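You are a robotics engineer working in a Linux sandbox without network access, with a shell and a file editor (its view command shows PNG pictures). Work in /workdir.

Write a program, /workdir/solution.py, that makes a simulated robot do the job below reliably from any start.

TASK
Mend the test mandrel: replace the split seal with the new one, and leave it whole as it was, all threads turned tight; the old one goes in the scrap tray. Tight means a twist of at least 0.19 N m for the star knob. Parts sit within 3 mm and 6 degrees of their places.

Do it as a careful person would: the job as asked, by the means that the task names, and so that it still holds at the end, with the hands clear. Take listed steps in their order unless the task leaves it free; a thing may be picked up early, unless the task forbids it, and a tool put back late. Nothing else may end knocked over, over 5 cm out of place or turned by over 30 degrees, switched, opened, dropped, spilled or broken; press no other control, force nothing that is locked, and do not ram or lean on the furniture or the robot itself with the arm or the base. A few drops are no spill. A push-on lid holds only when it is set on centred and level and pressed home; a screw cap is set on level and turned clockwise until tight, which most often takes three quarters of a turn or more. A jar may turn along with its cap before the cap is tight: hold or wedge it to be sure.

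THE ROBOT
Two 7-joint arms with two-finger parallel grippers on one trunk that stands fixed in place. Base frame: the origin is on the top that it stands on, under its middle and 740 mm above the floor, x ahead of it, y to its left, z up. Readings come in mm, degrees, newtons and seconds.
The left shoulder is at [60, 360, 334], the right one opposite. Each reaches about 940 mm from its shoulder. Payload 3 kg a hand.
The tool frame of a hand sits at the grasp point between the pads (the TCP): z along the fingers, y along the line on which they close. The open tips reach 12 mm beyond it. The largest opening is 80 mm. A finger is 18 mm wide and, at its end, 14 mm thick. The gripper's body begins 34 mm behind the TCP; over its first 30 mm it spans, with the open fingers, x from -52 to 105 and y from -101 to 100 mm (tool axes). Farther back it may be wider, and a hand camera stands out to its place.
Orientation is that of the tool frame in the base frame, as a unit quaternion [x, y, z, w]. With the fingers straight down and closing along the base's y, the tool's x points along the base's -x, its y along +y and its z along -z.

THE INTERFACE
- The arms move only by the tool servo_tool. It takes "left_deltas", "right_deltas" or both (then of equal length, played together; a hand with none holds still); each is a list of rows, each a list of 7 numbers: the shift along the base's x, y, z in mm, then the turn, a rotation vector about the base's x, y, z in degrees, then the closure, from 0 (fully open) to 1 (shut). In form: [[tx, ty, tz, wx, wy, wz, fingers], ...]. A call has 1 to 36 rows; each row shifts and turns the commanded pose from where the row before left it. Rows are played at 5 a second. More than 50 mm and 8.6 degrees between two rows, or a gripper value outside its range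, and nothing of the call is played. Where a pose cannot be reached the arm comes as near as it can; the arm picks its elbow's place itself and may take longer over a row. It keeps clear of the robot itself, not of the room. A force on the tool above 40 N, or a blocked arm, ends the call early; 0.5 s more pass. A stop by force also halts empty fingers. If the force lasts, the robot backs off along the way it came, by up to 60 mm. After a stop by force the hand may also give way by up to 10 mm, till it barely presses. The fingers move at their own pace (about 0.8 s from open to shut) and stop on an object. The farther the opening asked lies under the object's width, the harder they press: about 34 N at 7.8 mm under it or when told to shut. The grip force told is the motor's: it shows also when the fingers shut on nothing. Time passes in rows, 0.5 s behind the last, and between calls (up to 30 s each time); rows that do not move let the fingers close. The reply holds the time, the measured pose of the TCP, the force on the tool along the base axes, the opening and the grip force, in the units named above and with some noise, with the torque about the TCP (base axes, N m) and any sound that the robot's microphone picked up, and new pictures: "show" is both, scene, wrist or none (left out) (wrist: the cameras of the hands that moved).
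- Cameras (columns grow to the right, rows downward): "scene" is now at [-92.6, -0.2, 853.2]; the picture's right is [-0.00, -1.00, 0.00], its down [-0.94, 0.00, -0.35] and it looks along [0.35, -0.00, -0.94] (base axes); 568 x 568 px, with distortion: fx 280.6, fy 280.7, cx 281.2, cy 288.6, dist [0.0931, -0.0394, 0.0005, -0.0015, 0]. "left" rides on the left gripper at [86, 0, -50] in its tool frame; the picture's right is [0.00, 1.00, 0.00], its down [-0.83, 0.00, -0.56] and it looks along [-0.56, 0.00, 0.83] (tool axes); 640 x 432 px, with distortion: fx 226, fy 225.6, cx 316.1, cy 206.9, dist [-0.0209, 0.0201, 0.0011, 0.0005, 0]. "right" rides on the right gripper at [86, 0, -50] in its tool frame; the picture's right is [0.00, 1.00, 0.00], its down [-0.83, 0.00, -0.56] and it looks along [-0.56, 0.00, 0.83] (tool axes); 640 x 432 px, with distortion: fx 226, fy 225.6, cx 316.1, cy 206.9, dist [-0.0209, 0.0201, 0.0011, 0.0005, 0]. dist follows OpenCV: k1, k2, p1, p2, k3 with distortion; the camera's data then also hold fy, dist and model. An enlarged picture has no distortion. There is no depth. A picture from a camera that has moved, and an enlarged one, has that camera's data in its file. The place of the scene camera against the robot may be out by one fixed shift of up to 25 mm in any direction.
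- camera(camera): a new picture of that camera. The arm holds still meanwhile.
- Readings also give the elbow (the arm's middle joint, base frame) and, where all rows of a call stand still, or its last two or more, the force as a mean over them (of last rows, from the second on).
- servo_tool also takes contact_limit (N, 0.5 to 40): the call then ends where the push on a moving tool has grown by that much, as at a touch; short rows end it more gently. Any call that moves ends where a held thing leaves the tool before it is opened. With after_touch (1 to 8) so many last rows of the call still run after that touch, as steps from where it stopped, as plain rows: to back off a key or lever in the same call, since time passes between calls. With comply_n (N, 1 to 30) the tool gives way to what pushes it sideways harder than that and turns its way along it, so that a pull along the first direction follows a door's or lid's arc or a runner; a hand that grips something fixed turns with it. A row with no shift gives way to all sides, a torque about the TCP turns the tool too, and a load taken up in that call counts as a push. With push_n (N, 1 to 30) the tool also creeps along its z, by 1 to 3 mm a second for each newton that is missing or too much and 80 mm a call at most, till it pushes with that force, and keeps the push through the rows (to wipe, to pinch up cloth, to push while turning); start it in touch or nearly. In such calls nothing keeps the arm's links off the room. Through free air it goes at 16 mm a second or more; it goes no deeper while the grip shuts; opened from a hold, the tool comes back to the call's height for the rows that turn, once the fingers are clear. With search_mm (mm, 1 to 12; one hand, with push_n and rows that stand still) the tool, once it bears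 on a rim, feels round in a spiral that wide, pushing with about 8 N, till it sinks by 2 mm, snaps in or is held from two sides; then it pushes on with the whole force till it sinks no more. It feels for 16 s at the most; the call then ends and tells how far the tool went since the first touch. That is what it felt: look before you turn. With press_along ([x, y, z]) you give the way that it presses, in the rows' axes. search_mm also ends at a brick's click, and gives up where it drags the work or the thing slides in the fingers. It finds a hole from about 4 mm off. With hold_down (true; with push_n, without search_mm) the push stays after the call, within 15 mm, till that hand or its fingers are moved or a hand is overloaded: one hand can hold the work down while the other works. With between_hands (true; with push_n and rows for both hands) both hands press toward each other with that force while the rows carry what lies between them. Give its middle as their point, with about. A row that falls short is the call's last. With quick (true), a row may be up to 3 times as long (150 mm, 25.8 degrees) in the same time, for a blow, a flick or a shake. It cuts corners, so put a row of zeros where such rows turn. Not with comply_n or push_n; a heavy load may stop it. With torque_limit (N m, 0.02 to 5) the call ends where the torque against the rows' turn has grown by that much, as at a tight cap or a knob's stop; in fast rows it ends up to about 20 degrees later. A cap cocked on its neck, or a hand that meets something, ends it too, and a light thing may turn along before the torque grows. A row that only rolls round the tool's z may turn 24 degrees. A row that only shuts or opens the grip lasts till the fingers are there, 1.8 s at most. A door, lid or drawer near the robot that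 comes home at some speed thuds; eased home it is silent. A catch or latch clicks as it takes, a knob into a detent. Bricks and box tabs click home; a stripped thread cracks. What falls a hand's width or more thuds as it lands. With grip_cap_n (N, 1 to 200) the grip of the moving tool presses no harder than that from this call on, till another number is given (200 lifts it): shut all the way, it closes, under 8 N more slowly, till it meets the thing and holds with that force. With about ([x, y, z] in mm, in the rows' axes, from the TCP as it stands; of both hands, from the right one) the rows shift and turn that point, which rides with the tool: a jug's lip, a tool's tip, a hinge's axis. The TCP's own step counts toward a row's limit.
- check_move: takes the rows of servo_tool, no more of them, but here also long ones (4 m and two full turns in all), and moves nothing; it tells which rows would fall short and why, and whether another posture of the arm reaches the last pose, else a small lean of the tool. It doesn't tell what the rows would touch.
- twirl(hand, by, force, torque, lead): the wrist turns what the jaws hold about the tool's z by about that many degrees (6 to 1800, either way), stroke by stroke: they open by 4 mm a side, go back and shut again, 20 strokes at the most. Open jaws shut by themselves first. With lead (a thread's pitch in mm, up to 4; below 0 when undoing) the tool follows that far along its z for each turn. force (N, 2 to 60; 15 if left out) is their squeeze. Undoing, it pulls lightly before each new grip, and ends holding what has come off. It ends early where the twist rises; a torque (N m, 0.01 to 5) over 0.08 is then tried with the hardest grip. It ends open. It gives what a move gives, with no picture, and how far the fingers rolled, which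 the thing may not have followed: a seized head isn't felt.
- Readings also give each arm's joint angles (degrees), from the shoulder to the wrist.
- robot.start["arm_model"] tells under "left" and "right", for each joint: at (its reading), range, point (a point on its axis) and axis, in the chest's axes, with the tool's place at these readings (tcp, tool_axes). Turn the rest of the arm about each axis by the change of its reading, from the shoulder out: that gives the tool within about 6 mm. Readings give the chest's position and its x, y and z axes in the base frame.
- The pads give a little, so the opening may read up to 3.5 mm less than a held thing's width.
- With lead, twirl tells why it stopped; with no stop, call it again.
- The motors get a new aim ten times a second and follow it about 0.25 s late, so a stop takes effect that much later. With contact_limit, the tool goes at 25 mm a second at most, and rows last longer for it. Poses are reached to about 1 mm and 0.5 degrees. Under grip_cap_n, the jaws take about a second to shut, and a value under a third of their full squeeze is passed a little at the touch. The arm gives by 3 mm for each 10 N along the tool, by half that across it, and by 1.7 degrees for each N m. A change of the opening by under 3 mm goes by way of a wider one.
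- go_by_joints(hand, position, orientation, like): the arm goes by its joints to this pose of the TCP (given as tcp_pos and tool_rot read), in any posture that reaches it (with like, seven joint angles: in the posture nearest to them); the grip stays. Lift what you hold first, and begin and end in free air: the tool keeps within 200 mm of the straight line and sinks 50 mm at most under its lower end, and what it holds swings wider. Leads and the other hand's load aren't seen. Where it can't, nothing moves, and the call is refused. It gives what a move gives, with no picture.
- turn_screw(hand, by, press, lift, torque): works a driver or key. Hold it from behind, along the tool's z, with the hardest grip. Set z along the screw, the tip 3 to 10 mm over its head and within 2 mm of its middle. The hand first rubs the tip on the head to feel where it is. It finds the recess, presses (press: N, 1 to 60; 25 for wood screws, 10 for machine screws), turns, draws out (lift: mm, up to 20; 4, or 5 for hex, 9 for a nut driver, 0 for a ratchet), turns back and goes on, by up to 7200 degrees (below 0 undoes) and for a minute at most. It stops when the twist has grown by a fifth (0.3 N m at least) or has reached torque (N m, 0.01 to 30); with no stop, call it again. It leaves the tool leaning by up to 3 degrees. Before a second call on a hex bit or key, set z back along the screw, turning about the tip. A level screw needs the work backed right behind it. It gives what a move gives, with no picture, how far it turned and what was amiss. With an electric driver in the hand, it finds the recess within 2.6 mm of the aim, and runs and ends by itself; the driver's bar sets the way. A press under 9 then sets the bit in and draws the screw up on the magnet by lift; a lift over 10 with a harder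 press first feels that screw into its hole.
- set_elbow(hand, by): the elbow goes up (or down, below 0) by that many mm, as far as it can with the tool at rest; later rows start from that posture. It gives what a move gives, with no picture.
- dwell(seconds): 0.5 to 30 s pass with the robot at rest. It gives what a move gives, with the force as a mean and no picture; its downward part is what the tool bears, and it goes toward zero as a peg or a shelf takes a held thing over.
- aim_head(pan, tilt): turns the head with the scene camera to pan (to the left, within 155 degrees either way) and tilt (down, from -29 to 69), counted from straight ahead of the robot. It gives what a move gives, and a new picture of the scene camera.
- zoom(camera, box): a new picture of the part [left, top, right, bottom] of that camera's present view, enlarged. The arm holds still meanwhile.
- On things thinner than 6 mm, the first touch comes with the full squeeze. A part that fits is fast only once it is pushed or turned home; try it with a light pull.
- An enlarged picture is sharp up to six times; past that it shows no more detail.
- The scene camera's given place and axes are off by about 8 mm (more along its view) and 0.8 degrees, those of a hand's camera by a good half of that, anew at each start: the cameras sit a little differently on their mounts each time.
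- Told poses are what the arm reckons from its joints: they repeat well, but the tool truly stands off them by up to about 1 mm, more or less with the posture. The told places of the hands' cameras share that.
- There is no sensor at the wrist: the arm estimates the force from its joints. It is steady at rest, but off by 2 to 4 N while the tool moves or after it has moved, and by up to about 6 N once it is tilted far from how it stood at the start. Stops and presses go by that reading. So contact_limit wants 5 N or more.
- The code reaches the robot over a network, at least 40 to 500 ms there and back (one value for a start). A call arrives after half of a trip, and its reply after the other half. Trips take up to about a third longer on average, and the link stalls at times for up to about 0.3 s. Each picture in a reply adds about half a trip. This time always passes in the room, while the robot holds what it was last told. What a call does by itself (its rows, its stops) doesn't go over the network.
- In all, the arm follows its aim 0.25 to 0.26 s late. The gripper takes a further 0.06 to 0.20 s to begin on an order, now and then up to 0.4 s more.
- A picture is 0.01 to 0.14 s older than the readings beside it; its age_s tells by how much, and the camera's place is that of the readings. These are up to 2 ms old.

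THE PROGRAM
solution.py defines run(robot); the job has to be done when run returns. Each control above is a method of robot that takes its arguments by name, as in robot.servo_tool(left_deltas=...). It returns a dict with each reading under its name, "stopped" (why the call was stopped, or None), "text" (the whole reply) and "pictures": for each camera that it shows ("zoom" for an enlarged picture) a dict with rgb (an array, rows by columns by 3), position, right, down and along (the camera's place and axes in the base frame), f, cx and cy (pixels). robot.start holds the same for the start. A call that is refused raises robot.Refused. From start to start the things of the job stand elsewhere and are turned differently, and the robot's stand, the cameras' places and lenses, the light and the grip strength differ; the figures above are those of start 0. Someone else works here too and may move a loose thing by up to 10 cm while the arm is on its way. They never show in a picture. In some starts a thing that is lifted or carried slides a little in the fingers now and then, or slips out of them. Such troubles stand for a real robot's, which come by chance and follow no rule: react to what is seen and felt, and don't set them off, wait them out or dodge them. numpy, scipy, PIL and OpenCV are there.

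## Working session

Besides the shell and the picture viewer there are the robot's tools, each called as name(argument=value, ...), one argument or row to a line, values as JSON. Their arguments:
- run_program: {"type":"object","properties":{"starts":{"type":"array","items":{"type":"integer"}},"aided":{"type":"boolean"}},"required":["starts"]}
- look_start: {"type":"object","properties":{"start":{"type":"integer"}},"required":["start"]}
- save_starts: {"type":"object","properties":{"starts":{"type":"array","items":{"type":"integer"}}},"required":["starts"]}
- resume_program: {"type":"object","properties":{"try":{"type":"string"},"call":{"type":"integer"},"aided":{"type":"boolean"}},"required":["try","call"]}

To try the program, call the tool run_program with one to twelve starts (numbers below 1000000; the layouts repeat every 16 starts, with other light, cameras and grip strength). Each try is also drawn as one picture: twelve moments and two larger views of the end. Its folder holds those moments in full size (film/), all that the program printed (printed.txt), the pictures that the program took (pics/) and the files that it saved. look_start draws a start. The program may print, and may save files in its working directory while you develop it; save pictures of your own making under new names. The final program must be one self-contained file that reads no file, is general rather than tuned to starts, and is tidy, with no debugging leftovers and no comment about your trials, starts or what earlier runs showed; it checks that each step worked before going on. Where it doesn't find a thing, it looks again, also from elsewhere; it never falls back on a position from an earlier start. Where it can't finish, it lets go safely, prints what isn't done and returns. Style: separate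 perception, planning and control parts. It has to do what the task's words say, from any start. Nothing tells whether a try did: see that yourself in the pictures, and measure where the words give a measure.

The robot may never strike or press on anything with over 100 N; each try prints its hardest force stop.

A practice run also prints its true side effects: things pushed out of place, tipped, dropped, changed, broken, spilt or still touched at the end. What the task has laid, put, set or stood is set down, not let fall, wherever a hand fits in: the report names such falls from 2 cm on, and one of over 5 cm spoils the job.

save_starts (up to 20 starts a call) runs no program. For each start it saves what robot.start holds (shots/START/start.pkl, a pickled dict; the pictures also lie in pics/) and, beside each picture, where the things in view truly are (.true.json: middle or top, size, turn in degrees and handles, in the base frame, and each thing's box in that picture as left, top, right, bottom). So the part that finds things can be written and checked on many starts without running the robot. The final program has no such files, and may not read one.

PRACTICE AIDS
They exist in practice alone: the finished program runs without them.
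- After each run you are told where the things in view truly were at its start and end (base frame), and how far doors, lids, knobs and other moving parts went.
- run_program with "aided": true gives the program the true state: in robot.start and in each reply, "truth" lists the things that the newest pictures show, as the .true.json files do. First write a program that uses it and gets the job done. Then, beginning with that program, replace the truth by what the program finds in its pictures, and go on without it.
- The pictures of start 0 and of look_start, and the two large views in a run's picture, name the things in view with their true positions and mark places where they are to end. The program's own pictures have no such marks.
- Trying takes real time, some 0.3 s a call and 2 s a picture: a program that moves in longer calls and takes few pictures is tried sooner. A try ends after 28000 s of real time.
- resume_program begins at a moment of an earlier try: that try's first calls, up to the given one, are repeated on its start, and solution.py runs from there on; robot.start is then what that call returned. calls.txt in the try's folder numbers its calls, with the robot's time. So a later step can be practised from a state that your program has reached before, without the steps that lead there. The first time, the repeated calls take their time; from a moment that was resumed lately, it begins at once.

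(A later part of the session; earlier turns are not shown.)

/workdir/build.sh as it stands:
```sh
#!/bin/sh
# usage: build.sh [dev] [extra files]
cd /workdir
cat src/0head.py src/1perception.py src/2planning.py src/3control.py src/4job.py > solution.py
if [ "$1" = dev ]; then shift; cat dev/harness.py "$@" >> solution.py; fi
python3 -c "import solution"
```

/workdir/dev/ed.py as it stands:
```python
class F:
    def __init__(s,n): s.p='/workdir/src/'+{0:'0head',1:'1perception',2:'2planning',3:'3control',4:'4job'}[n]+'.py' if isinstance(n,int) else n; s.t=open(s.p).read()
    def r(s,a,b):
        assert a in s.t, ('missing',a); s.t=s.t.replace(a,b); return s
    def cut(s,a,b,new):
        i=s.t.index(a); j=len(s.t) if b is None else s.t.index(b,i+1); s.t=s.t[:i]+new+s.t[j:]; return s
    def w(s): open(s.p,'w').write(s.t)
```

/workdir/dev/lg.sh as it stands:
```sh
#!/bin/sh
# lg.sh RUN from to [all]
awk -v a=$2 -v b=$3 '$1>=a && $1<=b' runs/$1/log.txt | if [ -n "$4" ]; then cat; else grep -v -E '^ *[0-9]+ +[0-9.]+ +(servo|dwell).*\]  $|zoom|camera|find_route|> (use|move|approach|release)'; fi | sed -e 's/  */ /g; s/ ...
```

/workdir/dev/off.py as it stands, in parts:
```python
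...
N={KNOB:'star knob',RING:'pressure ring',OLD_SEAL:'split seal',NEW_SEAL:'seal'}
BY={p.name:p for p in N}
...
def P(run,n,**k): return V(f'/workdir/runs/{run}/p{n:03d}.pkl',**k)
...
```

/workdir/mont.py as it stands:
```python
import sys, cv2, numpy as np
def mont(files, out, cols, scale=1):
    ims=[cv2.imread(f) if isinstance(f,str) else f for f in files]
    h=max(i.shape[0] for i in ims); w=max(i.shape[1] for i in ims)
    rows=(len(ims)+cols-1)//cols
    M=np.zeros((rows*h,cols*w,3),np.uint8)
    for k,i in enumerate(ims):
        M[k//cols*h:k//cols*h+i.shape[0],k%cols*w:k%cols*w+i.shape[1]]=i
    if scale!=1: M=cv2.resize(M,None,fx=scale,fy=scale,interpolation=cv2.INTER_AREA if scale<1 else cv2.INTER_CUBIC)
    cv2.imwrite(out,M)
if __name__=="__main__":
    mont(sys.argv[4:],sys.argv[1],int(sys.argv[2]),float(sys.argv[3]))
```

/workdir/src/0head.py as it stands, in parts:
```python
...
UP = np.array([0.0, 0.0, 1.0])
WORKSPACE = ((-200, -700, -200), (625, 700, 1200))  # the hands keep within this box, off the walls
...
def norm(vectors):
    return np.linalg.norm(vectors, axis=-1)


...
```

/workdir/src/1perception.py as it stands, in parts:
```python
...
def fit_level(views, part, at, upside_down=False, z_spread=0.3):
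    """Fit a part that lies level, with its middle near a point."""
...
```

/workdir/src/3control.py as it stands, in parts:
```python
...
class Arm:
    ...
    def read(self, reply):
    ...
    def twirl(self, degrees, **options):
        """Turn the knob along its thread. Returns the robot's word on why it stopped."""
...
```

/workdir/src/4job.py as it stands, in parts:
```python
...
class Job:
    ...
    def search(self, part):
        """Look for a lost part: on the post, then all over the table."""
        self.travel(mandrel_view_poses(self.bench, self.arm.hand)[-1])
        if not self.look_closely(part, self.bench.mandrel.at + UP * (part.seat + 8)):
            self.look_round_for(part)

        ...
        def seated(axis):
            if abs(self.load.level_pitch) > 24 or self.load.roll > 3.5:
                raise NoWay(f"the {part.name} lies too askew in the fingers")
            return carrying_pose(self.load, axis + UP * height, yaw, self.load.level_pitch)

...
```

View /workdir/pics/m.png

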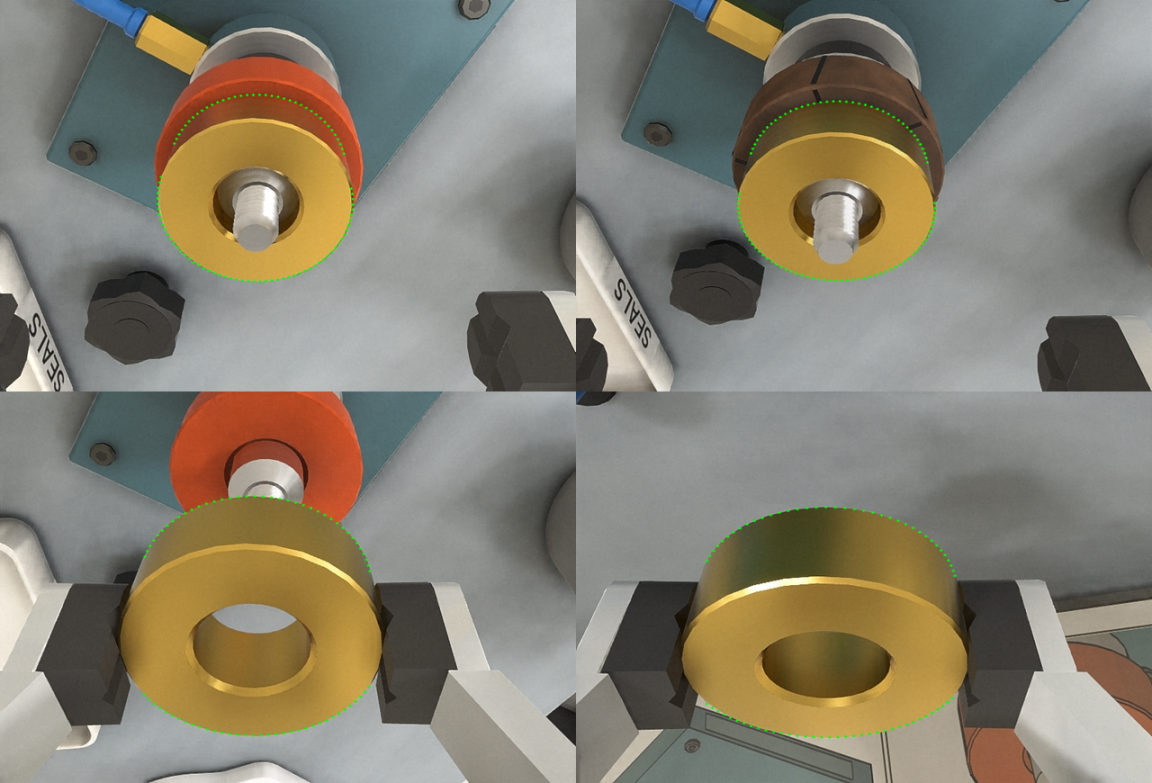

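```bash
cd /workdir && cat > /tmp/t.py <<'E'
exec(open('dev/off.py').read())
import re
from multiprocessing import Pool
jobs=[]
for run in sorted(glob.glob('runs/02[0-8]_*')):
    try: L=open(run+'/log.txt').readlines()
    except: continue
    for l in L:
        m=re.search(r'= fit_on_post \((.*?)\)',l)
        if m: jobs.append((run[5:],int(l.split()[0]),m.group(1)))
def one(j):
    v=P(*j[:2]); part=BY[j[2]]; t=v.T.get(N[part]); seat=v.bench.mandrel.at+UP*part.seat
    f,s=fit_level([v],part,seat,z_spread=2.0)
    return j,bool(t and norm(np.array(t['centre'])-seat)<2.5),s,norm(f.at-seat),f.at[2]-seat[2], t and t['centre']
with Pool(2) as p: R=p.map(one,jobs)
for name in BY:
    A=np.array([r[2:5] for r in R if r[0][2]==name and r[1]]); B=[r for r in R if r[0][2]==name and not r[1]]
    print(name,len(A),'sup',np.sort(A[:,0])[:8],'dist',np.sort(A[:,1])[-5:],'dz',A[:,2].min(),A[:,2].max())
    print('   not seated',[(r[0][:2],round(r[2],2),round(r[3],1),r[5]) for r in sorted(B,key=lambda r:-r[2])[:4]])
E
python3 /tmp/t.py | sed 's/np.float64//g'
```

```text
star knob 79 sup [0.93 0.94 0.94 0.95 0.95 0.95 0.95 0.95] dist [1.33 1.36 1.66 1.73 1.99] dz -1.210003214343402 0.40129282545537137
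   not seated [(('026_start10', 52), 0.85, (7.4), [195.0, 30.0, 117.0]), (('026_start10', 56), 0.59, (5.6), [195.0, 30.0, 117.0]), (('026_start10', 478), 0.46, (5.6), [195.0, 30.0, 118.0]), (('026_start10', 482), 0.42, (6.8), [195.0, 30.0, 118.0])]
pressure ring 93 sup [0.72 0.75 0.77 0.79 0.79 0.79 0.81 0.82] dist [1.41 1.44 1.51 1.6  1.86] dz -0.8105006916375999 0.024335297710493364
   not seated [(('026_start7', 161), 0.07, (14.2), [87.0, -41.0, 7.0]), (('026_start10', 201), 0.07, (5.2), [188.0, 83.0, 23.0]), (('023_start17', 107), 0.07, (13.7), [285.0, 40.0, 7.0]), (('026_start7', 203), 0.06, (14.2), [86.0, -44.0, 7.0])]
split seal 39 sup [0.86 0.88 0.88 0.89 0.89 0.9  0.9  0.9 ] dist [0.68 0.79 0.88 1.03 1.28] dz -0.5507017925241371 0.5397149821357345
   not seated [(('028_start30', 123), 0.93, (0.3), None), (('026_start4', 105), 0.41, (3.0), [196.0, 178.0, 93.0]), (('026_start15', 109), 0.16, (2.7), [196.0, 82.0, 93.0]), (('026_start15', 113), 0.15, (2.2), [196.0, 82.0, 93.0])]
new seal 37 sup [0.9  0.9  0.91 0.91 0.91 0.91 0.92 0.92] dist [1.06 1.12 1.14 1.23 1.85] dz -0.5093090081742275 0.34434038096445363
   not seated [(('028_start30', 194), 0.92, (1.4), None), (('026_start4', 295), 0.26, (0.4), [196.0, 181.0, 93.0]), (('026_start4', 322), 0.23, (2.0), [194.0, 180.0, 92.0]), (('028_start13', 223), 0.21, (1.3), [197.0, 80.0, 93.0])]
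```

```bash
cd /workdir && python3 - <<'E'
exec(open('dev/ed.py').read())
F(1).r('''    if seated[1] > 0.8:
        return seated
''','''    if seated[1] > 0.56 and norm(seated[0].at - seat) < 2.5:
        return seated[0], min(seated[1] / 0.7, 1.0)  # its lower edge may not show against the part under it
''').w()
E
./build.sh dev
```

```text
(no output)
```

run_program(
  starts=[100,101,102,103,104,105,106,107,108,109,110,111],
)

```text
start 100: the program ran to its end; ended at 753 s after 219 calls; force stops 0; side effects: none; picture: runs/029_start100/film.png
truly, at the start (base frame, mm): distance sleeve middle [195.0, 180.0, 45.0], turned -90.0 degrees; backing ring middle [195.0, 180.0, 60.0], turned -90.0 degrees; seal middle [51.0, 179.0, 8.0], turned 92.0 degrees; pressure ring middle [195.0, 180.0, 88.0], turned -90.0 degrees; star knob middle [195.0, 180.0, 109.0], turned -90.0 degrees; split seal middle [195.0, 180.0, 73.0], turned -90.0 degrees; scrap top [195.0, -70.0, 4.0], turned -90.0 degrees; mandrel leaflet middle [471.0, 143.0, 133.0], turned -102.0 degrees
truly, at the end (base frame, mm): distance sleeve middle [195.0, 180.0, 45.0], turned -90.0 degrees; backing ring middle [195.0, 180.0, 60.0], turned -90.0 degrees; seal middle [195.0, 180.0, 73.0], turned 88.0 degrees; pressure ring middle [195.0, 180.0, 88.0], turned 135.0 degrees; star knob middle [195.0, 180.0, 109.0], turned 51.0 degrees; split seal middle [193.0, -68.0, 12.0], turned -86.0 degrees; scrap top [195.0, -70.0, 4.0], turned -90.0 degrees; scrap tray middle [195.0, -70.0, 11.0], turned -90.0 degrees; mandrel leaflet middle [471.0, 143.0, 133.0], turned -102.0 degrees
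The mandrel is mended.
calls 219 t 751.4 real 616

start 101: the program ran to its end; ended at 850 s after 281 calls; force stops 1, the hardest at 40 N; side effects: none; picture: runs/029_start101/film.png
truly, at the start (base frame, mm): distance sleeve middle [195.0, 80.0, 45.0], turned -90.0 degrees; backing ring middle [195.0, 80.0, 60.0], turned -90.0 degrees; seal middle [317.0, 205.0, 8.0], turned 48.0 degrees; pressure ring middle [195.0, 80.0, 88.0], turned -90.0 degrees; star knob middle [195.0, 80.0, 109.0], turned -90.0 degrees; split seal middle [195.0, 80.0, 73.0], turned -90.0 degrees; mandrel leaflet middle [481.0, 138.0, 133.0], turned -90.0 degrees
truly, at the end (base frame, mm): distance sleeve middle [195.0, 80.0, 45.0], turned -90.0 degrees; backing ring middle [195.0, 80.0, 60.0], turned -90.0 degrees; seal middle [195.0, 80.0, 73.0], turned 170.0 degrees; pressure ring middle [195.0, 80.0, 88.0], turned -94.0 degrees; star knob middle [195.0, 80.0, 108.0], turned -104.0 degrees; split seal middle [196.0, -170.0, 12.0], turned -109.0 degrees; scrap top [195.0, -170.0, 4.0], turned -90.0 degrees; mandrel leaflet middle [481.0, 138.0, 133.0], turned -90.0 degrees; scrap tray middle [195.0, -170.0, 11.0], turned -90.0 degrees
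The mandrel is mended.
calls 281 t 848.0 real 722

start 102: the program ran to its end; ended at 700 s after 201 calls; force stops 0; side effects: none; picture: runs/029_start102/film.png
truly, at the start (base frame, mm): distance sleeve middle [195.0, 180.0, 45.0], turned -90.0 degrees; seal middle [49.0, 157.0, 8.0], turned -52.0 degrees; pressure ring middle [195.0, 180.0, 88.0], turned -90.0 degrees; star knob middle [195.0, 180.0, 109.0], turned -90.0 degrees; split seal middle [195.0, 180.0, 73.0], turned -90.0 degrees; scrap top [195.0, -70.0, 4.0], turned -90.0 degrees; mandrel leaflet middle [412.0, 282.0, 133.0], turned -83.0 degrees
truly, at the end (base frame, mm): distance sleeve middle [195.0, 180.0, 45.0], turned -90.0 degrees; seal middle [195.0, 180.0, 73.0], turned -63.0 degrees; pressure ring middle [195.0, 180.0, 88.0], turned -91.0 degrees; star knob middle [195.0, 180.0, 109.0], turned 153.0 degrees; split seal middle [192.0, -67.0, 12.0], turned -87.0 degrees; scrap top [195.0, -70.0, 4.0], turned -90.0 degrees; scrap tray middle [195.0, -70.0, 11.0], turned -90.0 degrees
The mandrel is mended.
calls 201 t 698.7 real 589

start 103: the program ran to its end; ended at 950 s after 495 calls; force stops 0; side effects: none; picture: runs/029_start103/film.png
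truly, at the start (base frame, mm): seal middle [84.0, 198.0, 8.0], turned -152.0 degrees; pressure ring middle [195.0, 80.0, 88.0], turned -90.0 degrees; star knob middle [195.0, 80.0, 109.0], turned -90.0 degrees; split seal middle [195.0, 80.0, 73.0], turned -90.0 degrees; scrap top [195.0, -170.0, 4.0], turned -90.0 degrees; mandrel leaflet middle [431.0, 104.0, 133.0], turned -79.0 degrees; seal tray middle [205.0, 320.0, 11.0], turned -90.0 degrees
truly, at the end (base frame, mm): seal middle [195.0, 80.0, 73.0], turned -111.0 degrees; pressure ring middle [195.0, 80.0, 88.0], turned 43.0 degrees; star knob middle [195.0, 80.0, 109.0], turned -160.0 degrees; split seal middle [216.0, -199.0, 12.0], turned -116.0 degrees; scrap top [216.0, -200.0, 4.0], turned -90.0 degrees; mandrel leaflet middle [431.0, 104.0, 133.0], turned -79.0 degrees; scrap tray middle [216.0, -200.0, 11.0], turned -90.0 degrees
Trouble: the right arm was stopped: stopped in row 5 (right hand): the held thing left the tool; the commanded pose is now the measured one.
Trouble: no hand gets at the pressure ring.
Trouble: the pressure ring did not come along.
The mandrel is mended.
calls 495 t 948.5 real 835

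start 104: the program ran to its end; ended at 824 s after 226 calls; force stops 0; side effects: none; picture: runs/029_start104/film.png
truly, at the start (base frame, mm): seal middle [177.0, 173.0, 12.0], turned 152.0 degrees; pressure ring middle [195.0, -20.0, 88.0], turned -90.0 degrees; star knob middle [195.0, -20.0, 109.0], turned -90.0 degrees; split seal middle [195.0, -20.0, 73.0], turned -90.0 degrees; scrap top [195.0, -270.0, 4.0], turned -90.0 degrees; mandrel leaflet middle [465.0, 21.0, 133.0], turned -86.0 degrees
truly, at the end (base frame, mm): seal middle [195.0, -20.0, 73.0], turned -87.0 degrees; pressure ring middle [195.0, -20.0, 88.0], turned -65.0 degrees; star knob middle [195.0, -20.0, 108.0], turned 83.0 degrees; split seal middle [197.0, -270.0, 12.0], turned -118.0 degrees; scrap top [195.0, -270.0, 4.0], turned -90.0 degrees; mandrel leaflet middle [465.0, 21.0, 133.0], turned -86.0 degrees
The mandrel is mended.
calls 226 t 822.2 real 656

start 105: the program ran to its end; ended at 733 s after 226 calls; force stops 0; side effects: none; picture: runs/029_start105/film.png
truly, at the start (base frame, mm): distance sleeve middle [195.0, 80.0, 45.0], turned -90.0 degrees; backing ring middle [195.0, 80.0, 60.0], turned -90.0 degrees; seal middle [304.0, 133.0, 8.0], turned 94.0 degrees; pressure ring middle [195.0, 80.0, 88.0], turned -90.0 degrees; star knob middle [195.0, 80.0, 109.0], turned -90.0 degrees; split seal middle [195.0, 80.0, 73.0], turned -90.0 degrees; scrap top [195.0, -170.0, 4.0], turned -90.0 degrees; mandrel leaflet middle [466.0, 185.0, 133.0], turned -93.0 degrees; seal tray middle [205.0, 320.0, 11.0], turned -90.0 degrees
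truly, at the end (base frame, mm): distance sleeve middle [195.0, 80.0, 45.0], turned -90.0 degrees; backing ring middle [195.0, 80.0, 60.0], turned -90.0 degrees; seal middle [195.0, 80.0, 73.0], turned -136.0 degrees; pressure ring middle [195.0, 80.0, 88.0], turned -90.0 degrees; star knob middle [195.0, 80.0, 109.0], turned -175.0 degrees; split seal middle [195.0, -170.0, 12.0], turned -107.0 degrees; scrap top [195.0, -170.0, 4.0], turned -90.0 degrees; scrap tray middle [195.0, -170.0, 11.0], turned -90.0 degrees; mandrel leaflet middle [466.0, 185.0, 133.0], turned -93.0 degrees
The mandrel is mended.
calls 226 t 731.4 real 608

start 106: the program ran to its end; ended at 737 s after 229 calls; force stops 0; side effects: none; picture: runs/029_start106/film.png
truly, at the start (base frame, mm): seal middle [240.0, 307.0, 12.0], turned -93.0 degrees; pressure ring middle [195.0, 30.0, 88.0], turned -90.0 degrees; star knob middle [195.0, 30.0, 109.0], turned -90.0 degrees; split seal middle [195.0, 30.0, 73.0], turned -90.0 degrees; scrap top [195.0, -220.0, 4.0], turned -90.0 degrees; mandrel leaflet middle [393.0, -37.0, 133.0], turned -90.0 degrees; seal tray middle [266.0, 290.0, 11.0], turned -117.0 degrees
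truly, at the end (base frame, mm): seal middle [195.0, 30.0, 73.0], turned -113.0 degrees; pressure ring middle [195.0, 30.0, 88.0], turned -90.0 degrees; star knob middle [195.0, 30.0, 109.0], turned 64.0 degrees; split seal middle [195.0, -219.0, 12.0], turned -105.0 degrees; scrap top [195.0, -220.0, 4.0], turned -90.0 degrees; mandrel leaflet middle [393.0, -37.0, 133.0], turned -90.0 degrees; scrap tray middle [195.0, -220.0, 11.0], turned -90.0 degrees
The mandrel is mended.
calls 229 t 735.8 real 625

start 107: the program ran to its end; ended at 749 s after 234 calls; force stops 0; side effects: none; picture: runs/029_start107/film.png
truly, at the start (base frame, mm): seal middle [81.0, 184.0, 12.0], turned -112.0 degrees; pressure ring middle [195.0, -20.0, 88.0], turned -90.0 degrees; star knob middle [195.0, -20.0, 109.0], turned -90.0 degrees; split seal middle [195.0, -20.0, 73.0], turned -90.0 degrees; scrap top [195.0, -270.0, 4.0], turned -90.0 degrees; mandrel leaflet middle [453.0, -133.0, 133.0], turned -101.0 degrees; scrap tray middle [195.0, -270.0, 11.0], turned -90.0 degrees
truly, at the end (base frame, mm): seal middle [195.0, -20.0, 73.0], turned -38.0 degrees; pressure ring middle [195.0, -20.0, 88.0], turned -80.0 degrees; star knob middle [195.0, -20.0, 109.0], turned -136.0 degrees; split seal middle [194.0, -272.0, 12.0], turned -113.0 degrees; scrap top [195.0, -270.0, 4.0], turned -90.0 degrees; mandrel leaflet middle [453.0, -133.0, 133.0], turned -101.0 degrees
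The mandrel is mended.
calls 234 t 748.0 real 637

start 108: the program ran to its end; ended at 750 s after 237 calls; force stops 0; side effects: none; picture: runs/029_start108/film.png
truly, at the start (base frame, mm): seal middle [33.0, 200.0, 8.0], turned -113.0 degrees; pressure ring middle [195.0, -20.0, 88.0], turned -90.0 degrees; star knob middle [195.0, -20.0, 109.0], turned -90.0 degrees; split seal middle [195.0, -20.0, 73.0], turned -90.0 degrees; scrap top [195.0, -270.0, 4.0], turned -90.0 degrees; mandrel leaflet middle [470.0, -69.0, 133.0], turned -82.0 degrees
truly, at the end (base frame, mm): seal middle [195.0, -20.0, 73.0], turned -83.0 degrees; pressure ring middle [195.0, -20.0, 88.0], turned -90.0 degrees; star knob middle [195.0, -20.0, 109.0], turned -85.0 degrees; split seal middle [195.0, -270.0, 12.0], turned -112.0 degrees; scrap top [195.0, -270.0, 4.0], turned -90.0 degrees; mandrel leaflet middle [470.0, -69.0, 133.0], turned -82.0 degrees
The mandrel is mended.
calls 237 t 749.3 real 622

start 109: the program ran to its end; ended at 1073 s after 372 calls; force stops 0; side effects: none; picture: runs/029_start109/film.png
truly, at the start (base frame, mm): distance sleeve middle [195.0, 80.0, 45.0], turned -90.0 degrees; seal middle [213.0, 327.0, 12.0], turned -115.0 degrees; pressure ring middle [195.0, 80.0, 88.0], turned -90.0 degrees; star knob middle [195.0, 80.0, 109.0], turned -90.0 degrees; split seal middle [195.0, 80.0, 73.0], turned -90.0 degrees; scrap top [195.0, -170.0, 4.0], turned -90.0 degrees; mandrel leaflet middle [483.0, 173.0, 133.0], turned -89.0 degrees
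truly, at the end (base frame, mm): distance sleeve middle [195.0, 80.0, 45.0], turned -90.0 degrees; seal middle [195.0, 80.0, 73.0], turned -160.0 degrees; pressure ring middle [195.0, 80.0, 88.0], turned 48.0 degrees; star knob middle [195.0, 80.0, 109.0], turned -156.0 degrees; split seal middle [194.0, -173.0, 12.0], turned -107.0 degrees; scrap top [195.0, -170.0, 4.0], turned -90.0 degrees; scrap tray middle [195.0, -170.0, 11.0], turned -90.0 degrees; mandrel leaflet middle [483.0, 173.0, 133.0], turned -89.0 degrees
Trouble: the right arm was stopped: stopped in row 8 (right hand): the held thing left the tool; the commanded pose is now the measured one.
Trouble: the pressure ring did not come along.
Trouble: the pressure ring did not come along.
Trouble: the pressure ring is not where it was.
The mandrel is mended.
calls 372 t 1071.0 real 815

start 110: the program ran to its end; ended at 778 s after 224 calls; force stops 1, the hardest at 40 N; side effects: none; picture: runs/029_start110/film.png
truly, at the start (base frame, mm): seal middle [269.0, 283.0, 12.0], turned 115.0 degrees; pressure ring middle [195.0, 30.0, 88.0], turned -90.0 degrees; star knob middle [195.0, 30.0, 109.0], turned -90.0 degrees; split seal middle [195.0, 30.0, 73.0], turned -90.0 degrees; scrap top [195.0, -220.0, 4.0], turned -90.0 degrees; mandrel leaflet middle [478.0, -31.0, 133.0], turned -91.0 degrees; seal tray middle [268.0, 251.0, 11.0], turned -53.0 degrees
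truly, at the end (base frame, mm): seal middle [195.0, 30.0, 73.0], turned -121.0 degrees; pressure ring middle [195.0, 30.0, 88.0], turned -96.0 degrees; star knob middle [195.0, 30.0, 109.0], turned 95.0 degrees; split seal middle [192.0, -225.0, 12.0], turned -105.0 degrees; scrap top [195.0, -220.0, 4.0], turned -90.0 degrees; mandrel leaflet middle [478.0, -31.0, 133.0], turned -91.0 degrees; scrap tray middle [195.0, -220.0, 11.0], turned -90.0 degrees
The mandrel is mended.
calls 224 t 775.5 real 632

start 111: the program ran to its end; ended at 701 s after 216 calls; force stops 0; side effects: none; picture: runs/029_start111/film.png
truly, at the start (base frame, mm): seal middle [98.0, 189.0, 8.0], turned 22.0 degrees; pressure ring middle [195.0, 80.0, 88.0], turned -90.0 degrees; star knob middle [195.0, 80.0, 109.0], turned -90.0 degrees; split seal middle [195.0, 80.0, 73.0], turned -90.0 degrees; mandrel leaflet middle [462.0, 86.0, 133.0], turned -93.0 degrees
truly, at the end (base frame, mm): seal middle [195.0, 80.0, 73.0], turned 54.0 degrees; pressure ring middle [195.0, 80.0, 88.0], turned -102.0 degrees; star knob middle [195.0, 80.0, 109.0], turned 86.0 degrees; split seal middle [196.0, -169.0, 12.0], turned -107.0 degrees; scrap top [195.0, -170.0, 4.0], turned -90.0 degrees; mandrel leaflet middle [462.0, 86.0, 133.0], turned -93.0 degrees; scrap tray middle [195.0, -170.0, 11.0], turned -90.0 degrees
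The mandrel is mended.
calls 216 t 700.0 real 572
```

```bash
cd /workdir && cp -r src src_v4; export W=200; grep -H "passed its limit" runs/029_*/log.txt | sed -E 's/ q \[[^]]*\]//; s/\(the readings.*one//; s/  */ /g' | cut -c1-260; grep -E "find_tray \(True" runs/029_start103/log.txt | sed 's/  */ /g' | awk '{k=int($6/4)" "int($7/5); print}' | cut -c1-70 | sed 's/= find_tray (True)//; s/0. ] tilt 0.0//' | tr '\n' '|'; echo; grep -E " ! move|> (pick|slide_clear)|= approach|TOUCH|changed by" runs/029_start103/log.txt | sed -E 's/ q \[[^]]*\]//; s/  */ /g' | cut -c1-150
```

```text
runs/029_start101/log.txt: 209 732.6 twirl r 0 {'by': 360, 'force': 25, 'lead': 1.5, 'torque': 0.30400000000000005} [194.9 79.8 113.2] [107.6 0.2 0.3] F [ 0.1 1.2 -1.9] Tz -0.08 w 45.6 23.8 the force on the tool passed its limit at 40 N ['fingers rolled: 179.0
runs/029_start110/log.txt: 41 269.1 twirl r 0 {'by': -360, 'force': 25, 'lead': -1.5} [194.9 29.7 121. ] [-65.7 0.3 0.1] F [-2.3 -2.8 1.2] Tz 0.09 w 45.6 21.4 the force on the tool passed its limit at 40 N ['fingers rolled: -312.0']
 7 11.1  <[ 193.4 -175.4  head 0> | 22 35.8  <[ 195.6 -170.2  head 0> | 47 272.2  None | 79 320.5  <[ 216.6 -200.2  head -0> | 169 379.8  <[ 215. -200.6  head -0> | 254 432.7  <[ 217. -200.6  head 0> | 265 452.0  <[ 217. -199.8  head -0> | 269 461.7  <[ 215.8 -199.8  head 0> | 290 496.9  <[ 216.2 -200.2  head -0> | 301 515.8  <[ 217. -199.8  head -0> | 347 535.0  <[ 215.4 -200.2  head -0> | 358 552.5  None | 378 581.0  <[ 216.2 -200.6  head -0> | 396 618.2  None | 422 660.2  None | 444 692.4  None | 494 948.5  <[ 217. -199.8  head -0> |
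 22 35.8 > pick (star knob, [196.4 80.3 109. ])
 26 44.1 = approach (star knob, function, 53.00) [196.3 80.2 112.8 122.8 0. ] 
 51 279.3 servo r 5 {'contact_limit': 6} [250.7 -39.2 16.5] [-105.5 0.3 -0.2] F [-1.1 0.1 4.3] Tz -0.12 w 45.3 43.9 stopped in row 5 (right hand): the
 55 283.4 > pick (pressure ring, [196.4 80.3 88. ])
 59 290.2 = approach (pressure ring, function, 53.00) [196.1 80.1 94.8 122.8 0. ] 
 66 302.7 ! move the right arm was stopped: stopped in row 5 (right hand): the held thing left the tool; the commanded pose is now the measured one
 80 320.5 > pick (pressure ring, [196.4 80.3 88. ])
 154 352.3 > slide_clear (pressure ring)
 171 383.9 = approach (pressure ring, function, 25.00) [ 105. -195.8 24. -90. -18. ] 
 240 397.7 ! move no hand gets at the pressure ring
 266 452.0 > pick (pressure ring, [195.6 79.5 88. ])
 271 464.5 = approach (pressure ring, function, 53.00) [ 98.2 -194.5 14.4 -140.9 0. ] 
 280 480.9 ! move the pressure ring did not come along
 302 515.8 > pick (pressure ring, [195.6 79.5 88. ])
 349 538.6 = approach (pressure ring, function, 53.00) [ 100.3 -195.5 14.4 -90.7 0. ] 
 366 564.1 > pick (split seal, [ 215.4 -200.2 0. ])
 370 568.1 = approach (split seal, function, 61.00) [ 195.8 79.4 79.5 -114.2 0. ] 
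 386 592.0 > pick (new seal, [195.6 79.5 73. ])
 398 621.2 = approach (new seal, function, 61.00) [ 85.3 198.4 14.4 82.5 0. ] 
 414 643.1 servo r 20 {'contact_limit': 14} [195.8 80.6 102.7] [122.8 0.1 0.4] F [-0.8 1.3 0.2] Tz -0.21 w 52.7 45.0 stopped in row 14 (right hand): t
 419 655.1 > pick (pressure ring, [195.6 79.5 88. ])
 424 662.9 = approach (pressure ring, function, 53.00) [160.8 -49. 14.4 122.2 0. ] 
 441 685.3 > pick (star knob, [195.6 79.5 109. ])
 446 695.1 = approach (star knob, function, 53.00) [250.9 -39.5 17.1 134.3 0. ] 
 463 717.9 servo r 9 {'contact_limit': 7} [195.8 79.9 121.8] [123.2 -0.3 0. ] F [ 0.9 1.5 -0.2] Tz -0.14 w 45.3 44.7 stopped in row 9 (right hand): th
```

```bash
cd /workdir && cat > dev/tight.py <<'E'
import sys,glob,re
for run in sorted(glob.glob(f'runs/{sys.argv[1]}_*')):
    L=open(run+'/log.txt').read().split('\n')
    ks=[k for k,l in enumerate(L) if '= bears_twist' in l]
    for k in ks:
        i=max(j for j in range(k) if ' twirl' in L[j])
        d=[(re.search(r'\] \[ *(-?[\d.]+)',l).group(1),re.search(r'Tz (\S+)',l).group(1)) for l in L[i:k] if 'dwell' in l]
        print(run[5:],L[k].split()[-1],re.sub(r'.* q \[[^]]*\]','',L[i])[:22],' '.join('%s:%s'%x for x in d))
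E
python3 dev/tight.py 029
```

```text
029_start100 True  the twist at the wris 107.:0.0 106.:-0.07 104.7:-0.01 103.5:0.0 103.1:0.3
029_start101 False  the twist at the wris 106.5:0.26 105.6:0.46 104.:0.42 103.1:0.23 101.6:0.28 100.4:0.16 99.3:0.09 98.1:0.1 96.8:0.05
029_start101 False  the twist at the wris 91.6:0.43 91.:0.52 90.1:0.27 88.9:0.47 87.7:0.33 86.3:0.2 85.2:0.63 84.1:0.41 82.6:0.57
029_start101 True  the twist at the wris 82.8:0.15 82.1:0.28 80.9:0.31
029_start102 True  the twist at the wris 102.2:0.06 101.2:0.23 100.6:0.29 100.4:1.0
029_start103 True  the twist at the wris 103.4:-0.15 102.3:-0.11 101.:-0.12 100.4:0.12 99.4:0.19
029_start104 True  the twist at the wris 156.3:0.22 155.7:0.65
029_start105 True  the twist at the wris 106.1:-0.19 105.:-0.19 103.6:-0.17 102.8:0.16
029_start106 True  the twist at the wris 124.5:0.05 123.5:0.09 122.4:0.01 121.2:0.33 121.:0.77
029_start107 True  the twist at the wris 128.:-0.01 127.:0.05 125.7:-0.03 124.5:0.04 123.8:0.23 122.6:0.37
029_start108 True  the twist at the wris 104.5:-0.12 103.6:-0.06 102.9:0.23
029_start109 True  the twist at the wris 94.1:-0.07 93.1:-0.05 92.1:0.15 91.9:0.68
029_start110 True  the twist at the wris 108.3:-0.04 108.3:0.4
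029_start111 True  the twist at the wris 124.8:-0.08 123.7:-0.06 122.8:-0.01 121.4:0.0 121.3:0.44
```

```bash
cd /workdir && W=200 dev/lg.sh 029_start101 205 281 all | sed -E 's/ q \[[^]]*\]//; s/\{.(by|seconds).:[^}]*\}//' | grep -v -E "zoom|find_|camera" | cut -c1-150; grep -h heard runs/029_*/log.txt | grep -o "heard[^']*" | sort | uniq -c
```

```text
 205 674.4 twirl r 0  [195. 80.2 116.5] [-56.8 -0.1 0.3] F [1. 2. -0.9] Tz 0.17 w 68.6 0.1 ['fingers ro
 206 675.4 servo r 1 [195. 80.3 116.5] [-56.8 0.2 -0.4] F [1.6 0.7 -0.6] Tz 0.17 w 68.6 0.1 
 207 714.4 twirl r 0  [195.1 79.8 114.4] [123.2 0.1 1. ] F [0.7 0.7 0.6] Tz -0.04 w 69.4 0.1 ['fingers ro
 208 715.4 servo r 1 [194.3 80.9 114.4] [123.1 0. 0.3] F [1.5 1.4 -0.8] Tz 0.02 w 69.4 0.0 
 209 732.6 twirl r 0  [194.9 79.8 113.2] [107.6 0.2 0.3] F [0.1 1.2 -1.9] Tz -0.08 w 45.6 23.8 the force 
 210 733.8 servo r 1 [194.9 79.7 113.1] [107.6 0.2 0.3] F [0.8 2.6 1.4] Tz -0.01 w 52.6 0.2 
 211 734.7 servo r 1 [194.4 81.2 113.1] [107.6 -0.1 -0.1] F [1.8 1.5 -0.3] Tz 0.0 w 52.6 0.0 
 212 747.2 twirl r 0  [194.4 81.5 112.9] [106.5 -0.2 -0. ] F [2.3 1.2 0.6] Tz 0.15 w 69.4 0.0 the twist a
 213 748.2 servo r 1 [194.4 81.5 112.9] [106.5 -0.2 -0. ] F [1.9 1.3 0.1] Tz 0.15 w 69.4 0.0 
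 214 749.2 servo r 1 [194.4 81.5 112.9] [106.5 -0.2 -0. ] F [1.3 1.1 0.6] Tz 0.13 w 69.4 0.1 
 215 750.2 servo r 1 [195.5 81. 112.9] [106.5 -0.2 -0. ] F [0.8 1.5 -0.1] Tz 0.09 w 69.4 0.1 
 216 751.2 servo r 1 [194.6 81.7 112.7] [106.5 -0.2 -0. ] F [1.1 2.5 0.4] Tz 0.08 w 69.4 0.0 
 217 752.2 servo r 1 [194.6 81.6 112.7] [106.5 -0.2 -0. ] F [1.6 2.6 -0.2] Tz 0.11 w 69.4 0.1 
 218 753.1 servo r 1 [195.3 81.1 112.8] [106.5 -0.2 -0. ] F [1.9 2.1 1.5] Tz 0.06 w 69.4 0.0 
 219 755.0 servo r 1 [194.7 80.9 112.6] [106.5 -0.1 0.1] F [0.4 2.6 -0.1] Tz -0.22 w 45.6 28.5 
 220 756.3 dwell r 0  [194.7 80.9 112.5] [106.5 -0.1 0.1] F [1.8 1.5 -0.2] Tz 0.26 w 45.6 29.2 
 221 757.3 servo r 1 [194.7 81. 112.5] [106.2 -0.1 0.1] F [3.7 0.9 -0.2] Tz 0.57 w 45.6 29.1 
 222 758.6 dwell r 0  [194.6 81.1 112.4] [105.6 -0.2 -0. ] F [2.5 1. 0.7] Tz 0.46 w 45.6 29.2 
 223 759.6 servo r 1 [194.6 81.3 112.3] [104.8 -0.1 -0.1] F [2.7 3.6 1.3] Tz 0.58 w 45.6 29.3 
 224 760.9 dwell r 0  [194.6 81.4 112.3] [104. -0.1 -0.1] F [2.6 2.3 -0.1] Tz 0.42 w 45.6 29.4 
 225 761.8 servo r 1 [194.7 81.3 112.3] [103.6 0. -0.2] F [-1.5 4.2 -0.9] Tz 0.48 w 45.6 28.5 
 226 763.1 dwell r 0  [194.7 81.2 112.6] [103.1 0. -0.2] F [0.9 4.2 0.2] Tz 0.23 w 45.2 28.8 
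 227 764.1 servo r 1 [194.7 81.3 112.7] [102.3 -0.1 -0.1] F [1.7 3.3 0.8] Tz 0.59 w 45.2 28.4 
 228 765.4 dwell r 0  [194.7 81.4 112.6] [101.6 0. -0.2] F [2.1 2.6 -0.1] Tz 0.28 w 45.2 28.4 
 229 766.5 servo r 1 [194.7 81.3 112.6] [101.1 0. -0.2] F [1.1 3.3 0.9] Tz 0.44 w 45.2 28.8 
 230 767.8 dwell r 0  [194.7 81.3 112.6] [100.4 0. -0.2] F [-1.5 5. 1.8] Tz 0.16 w 45.2 27.5 
 231 768.8 servo r 1 [194.7 81.4 112.6] [99.9 -0.1 -0.1] F [0.4 1.6 0.1] Tz 0.42 w 45.2 27.5 
 232 770.1 dwell r 0  [194.8 81.4 112.7] [99.3 0. 0. ] F [1.9 5. 0. ] Tz 0.09 w 45.2 27.2 
 233 771.0 servo r 1 [194.9 81.4 112.7] [98.8 0.2 0. ] F [-1.1 3.7 0. ] Tz 0.41 w 44.9 27.8 
 234 772.4 dwell r 0  [194.9 81.5 112.7] [98.1 0.2 0. ] F [-1.1 3.9 0.3] Tz 0.1 w 44.9 27.1 
 235 773.4 servo r 1 [194.9 81.4 112.7] [97.5 0.2 0. ] F [1.6 4.5 0.4] Tz 0.25 w 44.9 27.5 
 236 774.7 dwell r 0  [194.9 81.4 112.6] [96.8 0.2 0. ] F [1. 5.4 0. ] Tz 0.05 w 44.9 26.7 
 236 774.7 = bears_twist (0.19) False 
 237 787.3 twirl r 0  [195. 81.9 112.3] [91.5 0.2 0. ] F [1.3 1.8 -0.5] Tz 0.14 w 68.2 0.0 the twist at t
 238 788.3 servo r 1 [195.2 80.6 113.3] [91.5 0.2 0. ] F [0.9 1.9 -2. ] Tz 0.11 w 68.2 0.1 
 239 789.3 servo r 1 [195.2 80.6 113.2] [91.5 0.2 0. ] F [1. 2.3 -1.6] Tz 0.1 w 68.2 0.0 
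 240 790.3 servo r 1 [194.1 81.2 113.2] [91.5 0.2 0. ] F [2.3 0.1 1.1] Tz 0.1 w 68.2 0.0 
 241 791.4 servo r 1 [195.3 81.4 113. ] [91.5 0.2 0. ] F [-0.1 0.1 0.3] Tz 0.1 w 68.2 0.1 
 242 792.4 servo r 1 [195.2 81.5 113.2] [91.5 0.2 0. ] F [1. 0.6 0.4] Tz 0.11 w 68.2 0.0 
 243 793.5 servo r 1 [194.7 80.5 113.2] [91.5 0.2 0. ] F [2.4 1.5 0.4] Tz 0.13 w 68.2 0.0 
 244 795.4 servo r 1 [195.2 80.6 113.1] [91.6 0.2 0. ] F [2.2 2.1 0.9] Tz 0.29 w 44.1 29.3 
 245 796.6 dwell r 0  [195.2 80.6 113. ] [91.6 0.2 0. ] F [1.5 4.2 1.6] Tz 0.43 w 44.1 28.5 
 246 797.7 servo r 1 [195.2 80.6 112.9] [91.3 0. 0. ] F [3.3 1.9 -1.8] Tz 0.59 w 44.1 29.3 
 247 799.0 dwell r 0  [195.2 80.6 112.8] [91. 0. 0.] F [0.5 2.6 -0.2] Tz 0.52 w 44.1 29.1 
 248 800.0 servo r 1 [195.2 80.7 112.7] [90.5 0. -0.2] F [0.1 0.9 1.2] Tz 0.74 w 44.1 28.8 
 249 801.3 dwell r 0  [194.8 80.7 112.5] [90.1 0. -0.2] F [2.1 1.7 0.1] Tz 0.27 w 44.5 29.2 
 250 802.3 servo r 1 [194.8 80.8 112.5] [89.5 0.1 0.1] F [1.9 3.1 0.8] Tz 0.98 w 44.5 29.2 
 251 803.6 dwell r 0  [194.8 80.9 112.6] [88.9 0.2 -0. ] F [-0.1 2.5 -1. ] Tz 0.47 w 44.5 29.0 
 252 804.5 servo r 1 [194.8 81.1 112.7] [88.2 0.1 -0.1] F [2.5 0.7 0.1] Tz 0.73 w 44.5 28.5 
 253 805.9 dwell r 0  [195.1 81.4 112.6] [87.7 0.1 -0.1] F [1.5 1.9 -0.8] Tz 0.33 w 44.5 29.7 
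 254 806.8 servo r 1 [195.1 81.6 112.6] [87.1 0.1 -0.1] F [3.4 5.9 0.2] Tz 0.91 w 44.9 28.8 
 255 808.1 dwell r 0  [195.1 81.8 112.6] [86.3 -0. -0.2] F [2.5 4.9 2.3] Tz 0.2 w 44.9 28.9 
 256 809.1 servo r 1 [195. 82. 112.4] [85.9 -0. -0.2] F [4.9 1.4 1.3] Tz 0.73 w 44.9 29.2 
 257 810.4 dwell r 0  [195.1 82.2 112.4] [85.2 -0. -0.2] F [3.8 6. -1.3] Tz 0.63 w 44.9 29.2 
 258 811.4 servo r 1 [195.1 82.3 112.4] [84.7 -0. -0.2] F [6.3 5. 0.6] Tz 0.78 w 44.9 29.7 
 259 812.7 dwell r 0  [195.2 82.5 112.4] [84.1 -0.1 -0.2] F [3.4 6.1 0.9] Tz 0.41 w 44.9 28.6 
 260 813.7 servo r 1 [195.1 82.7 112.5] [83.5 -0.2 -0.2] F [6.2 7.5 1.3] Tz 0.89 w 45.2 29.4 
 261 815.0 dwell r 0  [195.2 82.6 112.8] [82.6 -0.3 -0.2] F [3.6 7.1 -0.9] Tz 0.57 w 45.2 29.6 
 261 815.0 = bears_twist (0.19) False 
 262 827.2 twirl r 0  [195.2 82.8 112.5] [82.6 0. 0. ] F [2. 1.3 -0.9] Tz 0.11 w 68.2 0.1 the twist at the
 263 828.1 servo r 1 [194.9 80.5 113. ] [82.6 0. 0. ] F [-0.8 1.6 -0.1] Tz 0.0 w 68.2 0.1 
 264 829.1 servo r 1 [194.8 80.7 112.9] [82.6 0. 0. ] F [0.5 0.7 1. ] Tz 0.02 w 68.2 0.2 
 265 830.1 servo r 1 [195.4 81.6 113. ] [82.6 0. 0. ] F [1.2 1.3 -0.7] Tz -0.02 w 68.2 0.0 
 266 831.0 servo r 1 [195.1 81.5 113.1] [82.6 0. 0. ] F [1.9 2.5 0. ] Tz -0.03 w 68.2 0.0 
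 267 832.0 servo r 1 [194.3 80.6 113.2] [82.6 0. 0. ] F [2.4 2.7 -0.6] Tz -0.03 w 68.2 0.0 
 268 833.0 servo r 1 [194.9 81.4 112.9] [82.6 0. 0. ] F [2.6 2.5 -1.1] Tz -0.03 w 68.2 0.1 
 269 834.9 servo r 1 [195. 81.2 112.9] [82.8 0. 0. ] F [1.7 2.8 -1.5] Tz -0.12 w 45.2 29.1 
 270 836.2 dwell r 0  [195. 81.2 112.8] [82.8 0. 0. ] F [2.7 1.2 -0.7] Tz 0.15 w 45.2 28.9 
 271 837.2 servo r 1 [195. 81.3 112.7] [82.6 0. 0. ] F [1.7 1.5 0.2] Tz 0.56 w 45.2 29.6 
 272 838.5 dwell r 0  [195. 81.3 112.6] [82.1 0.1 -0.1] F [3.3 1.8 -1.9] Tz 0.28 w 45.2 29.3 
 273 839.5 servo r 1 [195.1 81.4 112.6] [81.6 0.1 -0.1] F [1. 2.6 -0.3] Tz 0.7 w 45.2 29.3 
 274 840.7 dwell r 0  [195.1 81.5 112.5] [80.9 0.1 -0.1] F [0.4 2.1 1.4] Tz 0.31 w 45.2 28.7 
 274 840.7 = bears_twist (0.19) True 
 275 842.1 servo r 1 [195. 81.5 112.4] [80.3 0.1 -0.1] F [1.3 0.9 -0.1] Tz 0.13 w 80.0 0.1 
 276 843.5 servo r 3 [194.3 80.8 145. ] [80.3 0.1 -0.1] F [0.8 2.7 -1.3] Tz 0.05 w 80.0 0.0 
 277 843.5 = fit_on_post (star knob) (<[194.8 81.5 108.1] tilt 0.0 head 16>, 1.00) 
 277 843.5 > check_scrap ()
 279 848.0 servo r 14 [300. -60.5 400.2] [0. 34.1 0.1] F [1.9 1.7 -1.2] Tz 0.1 w 80.0 0.1 
 281 848.0 = fit_lying (split seal) (<[196.2 -168.5 12. ] tilt 0.0 head 34>, 0.99) 
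 281 848.0 > withdraw ()
      2 heard: thud
```

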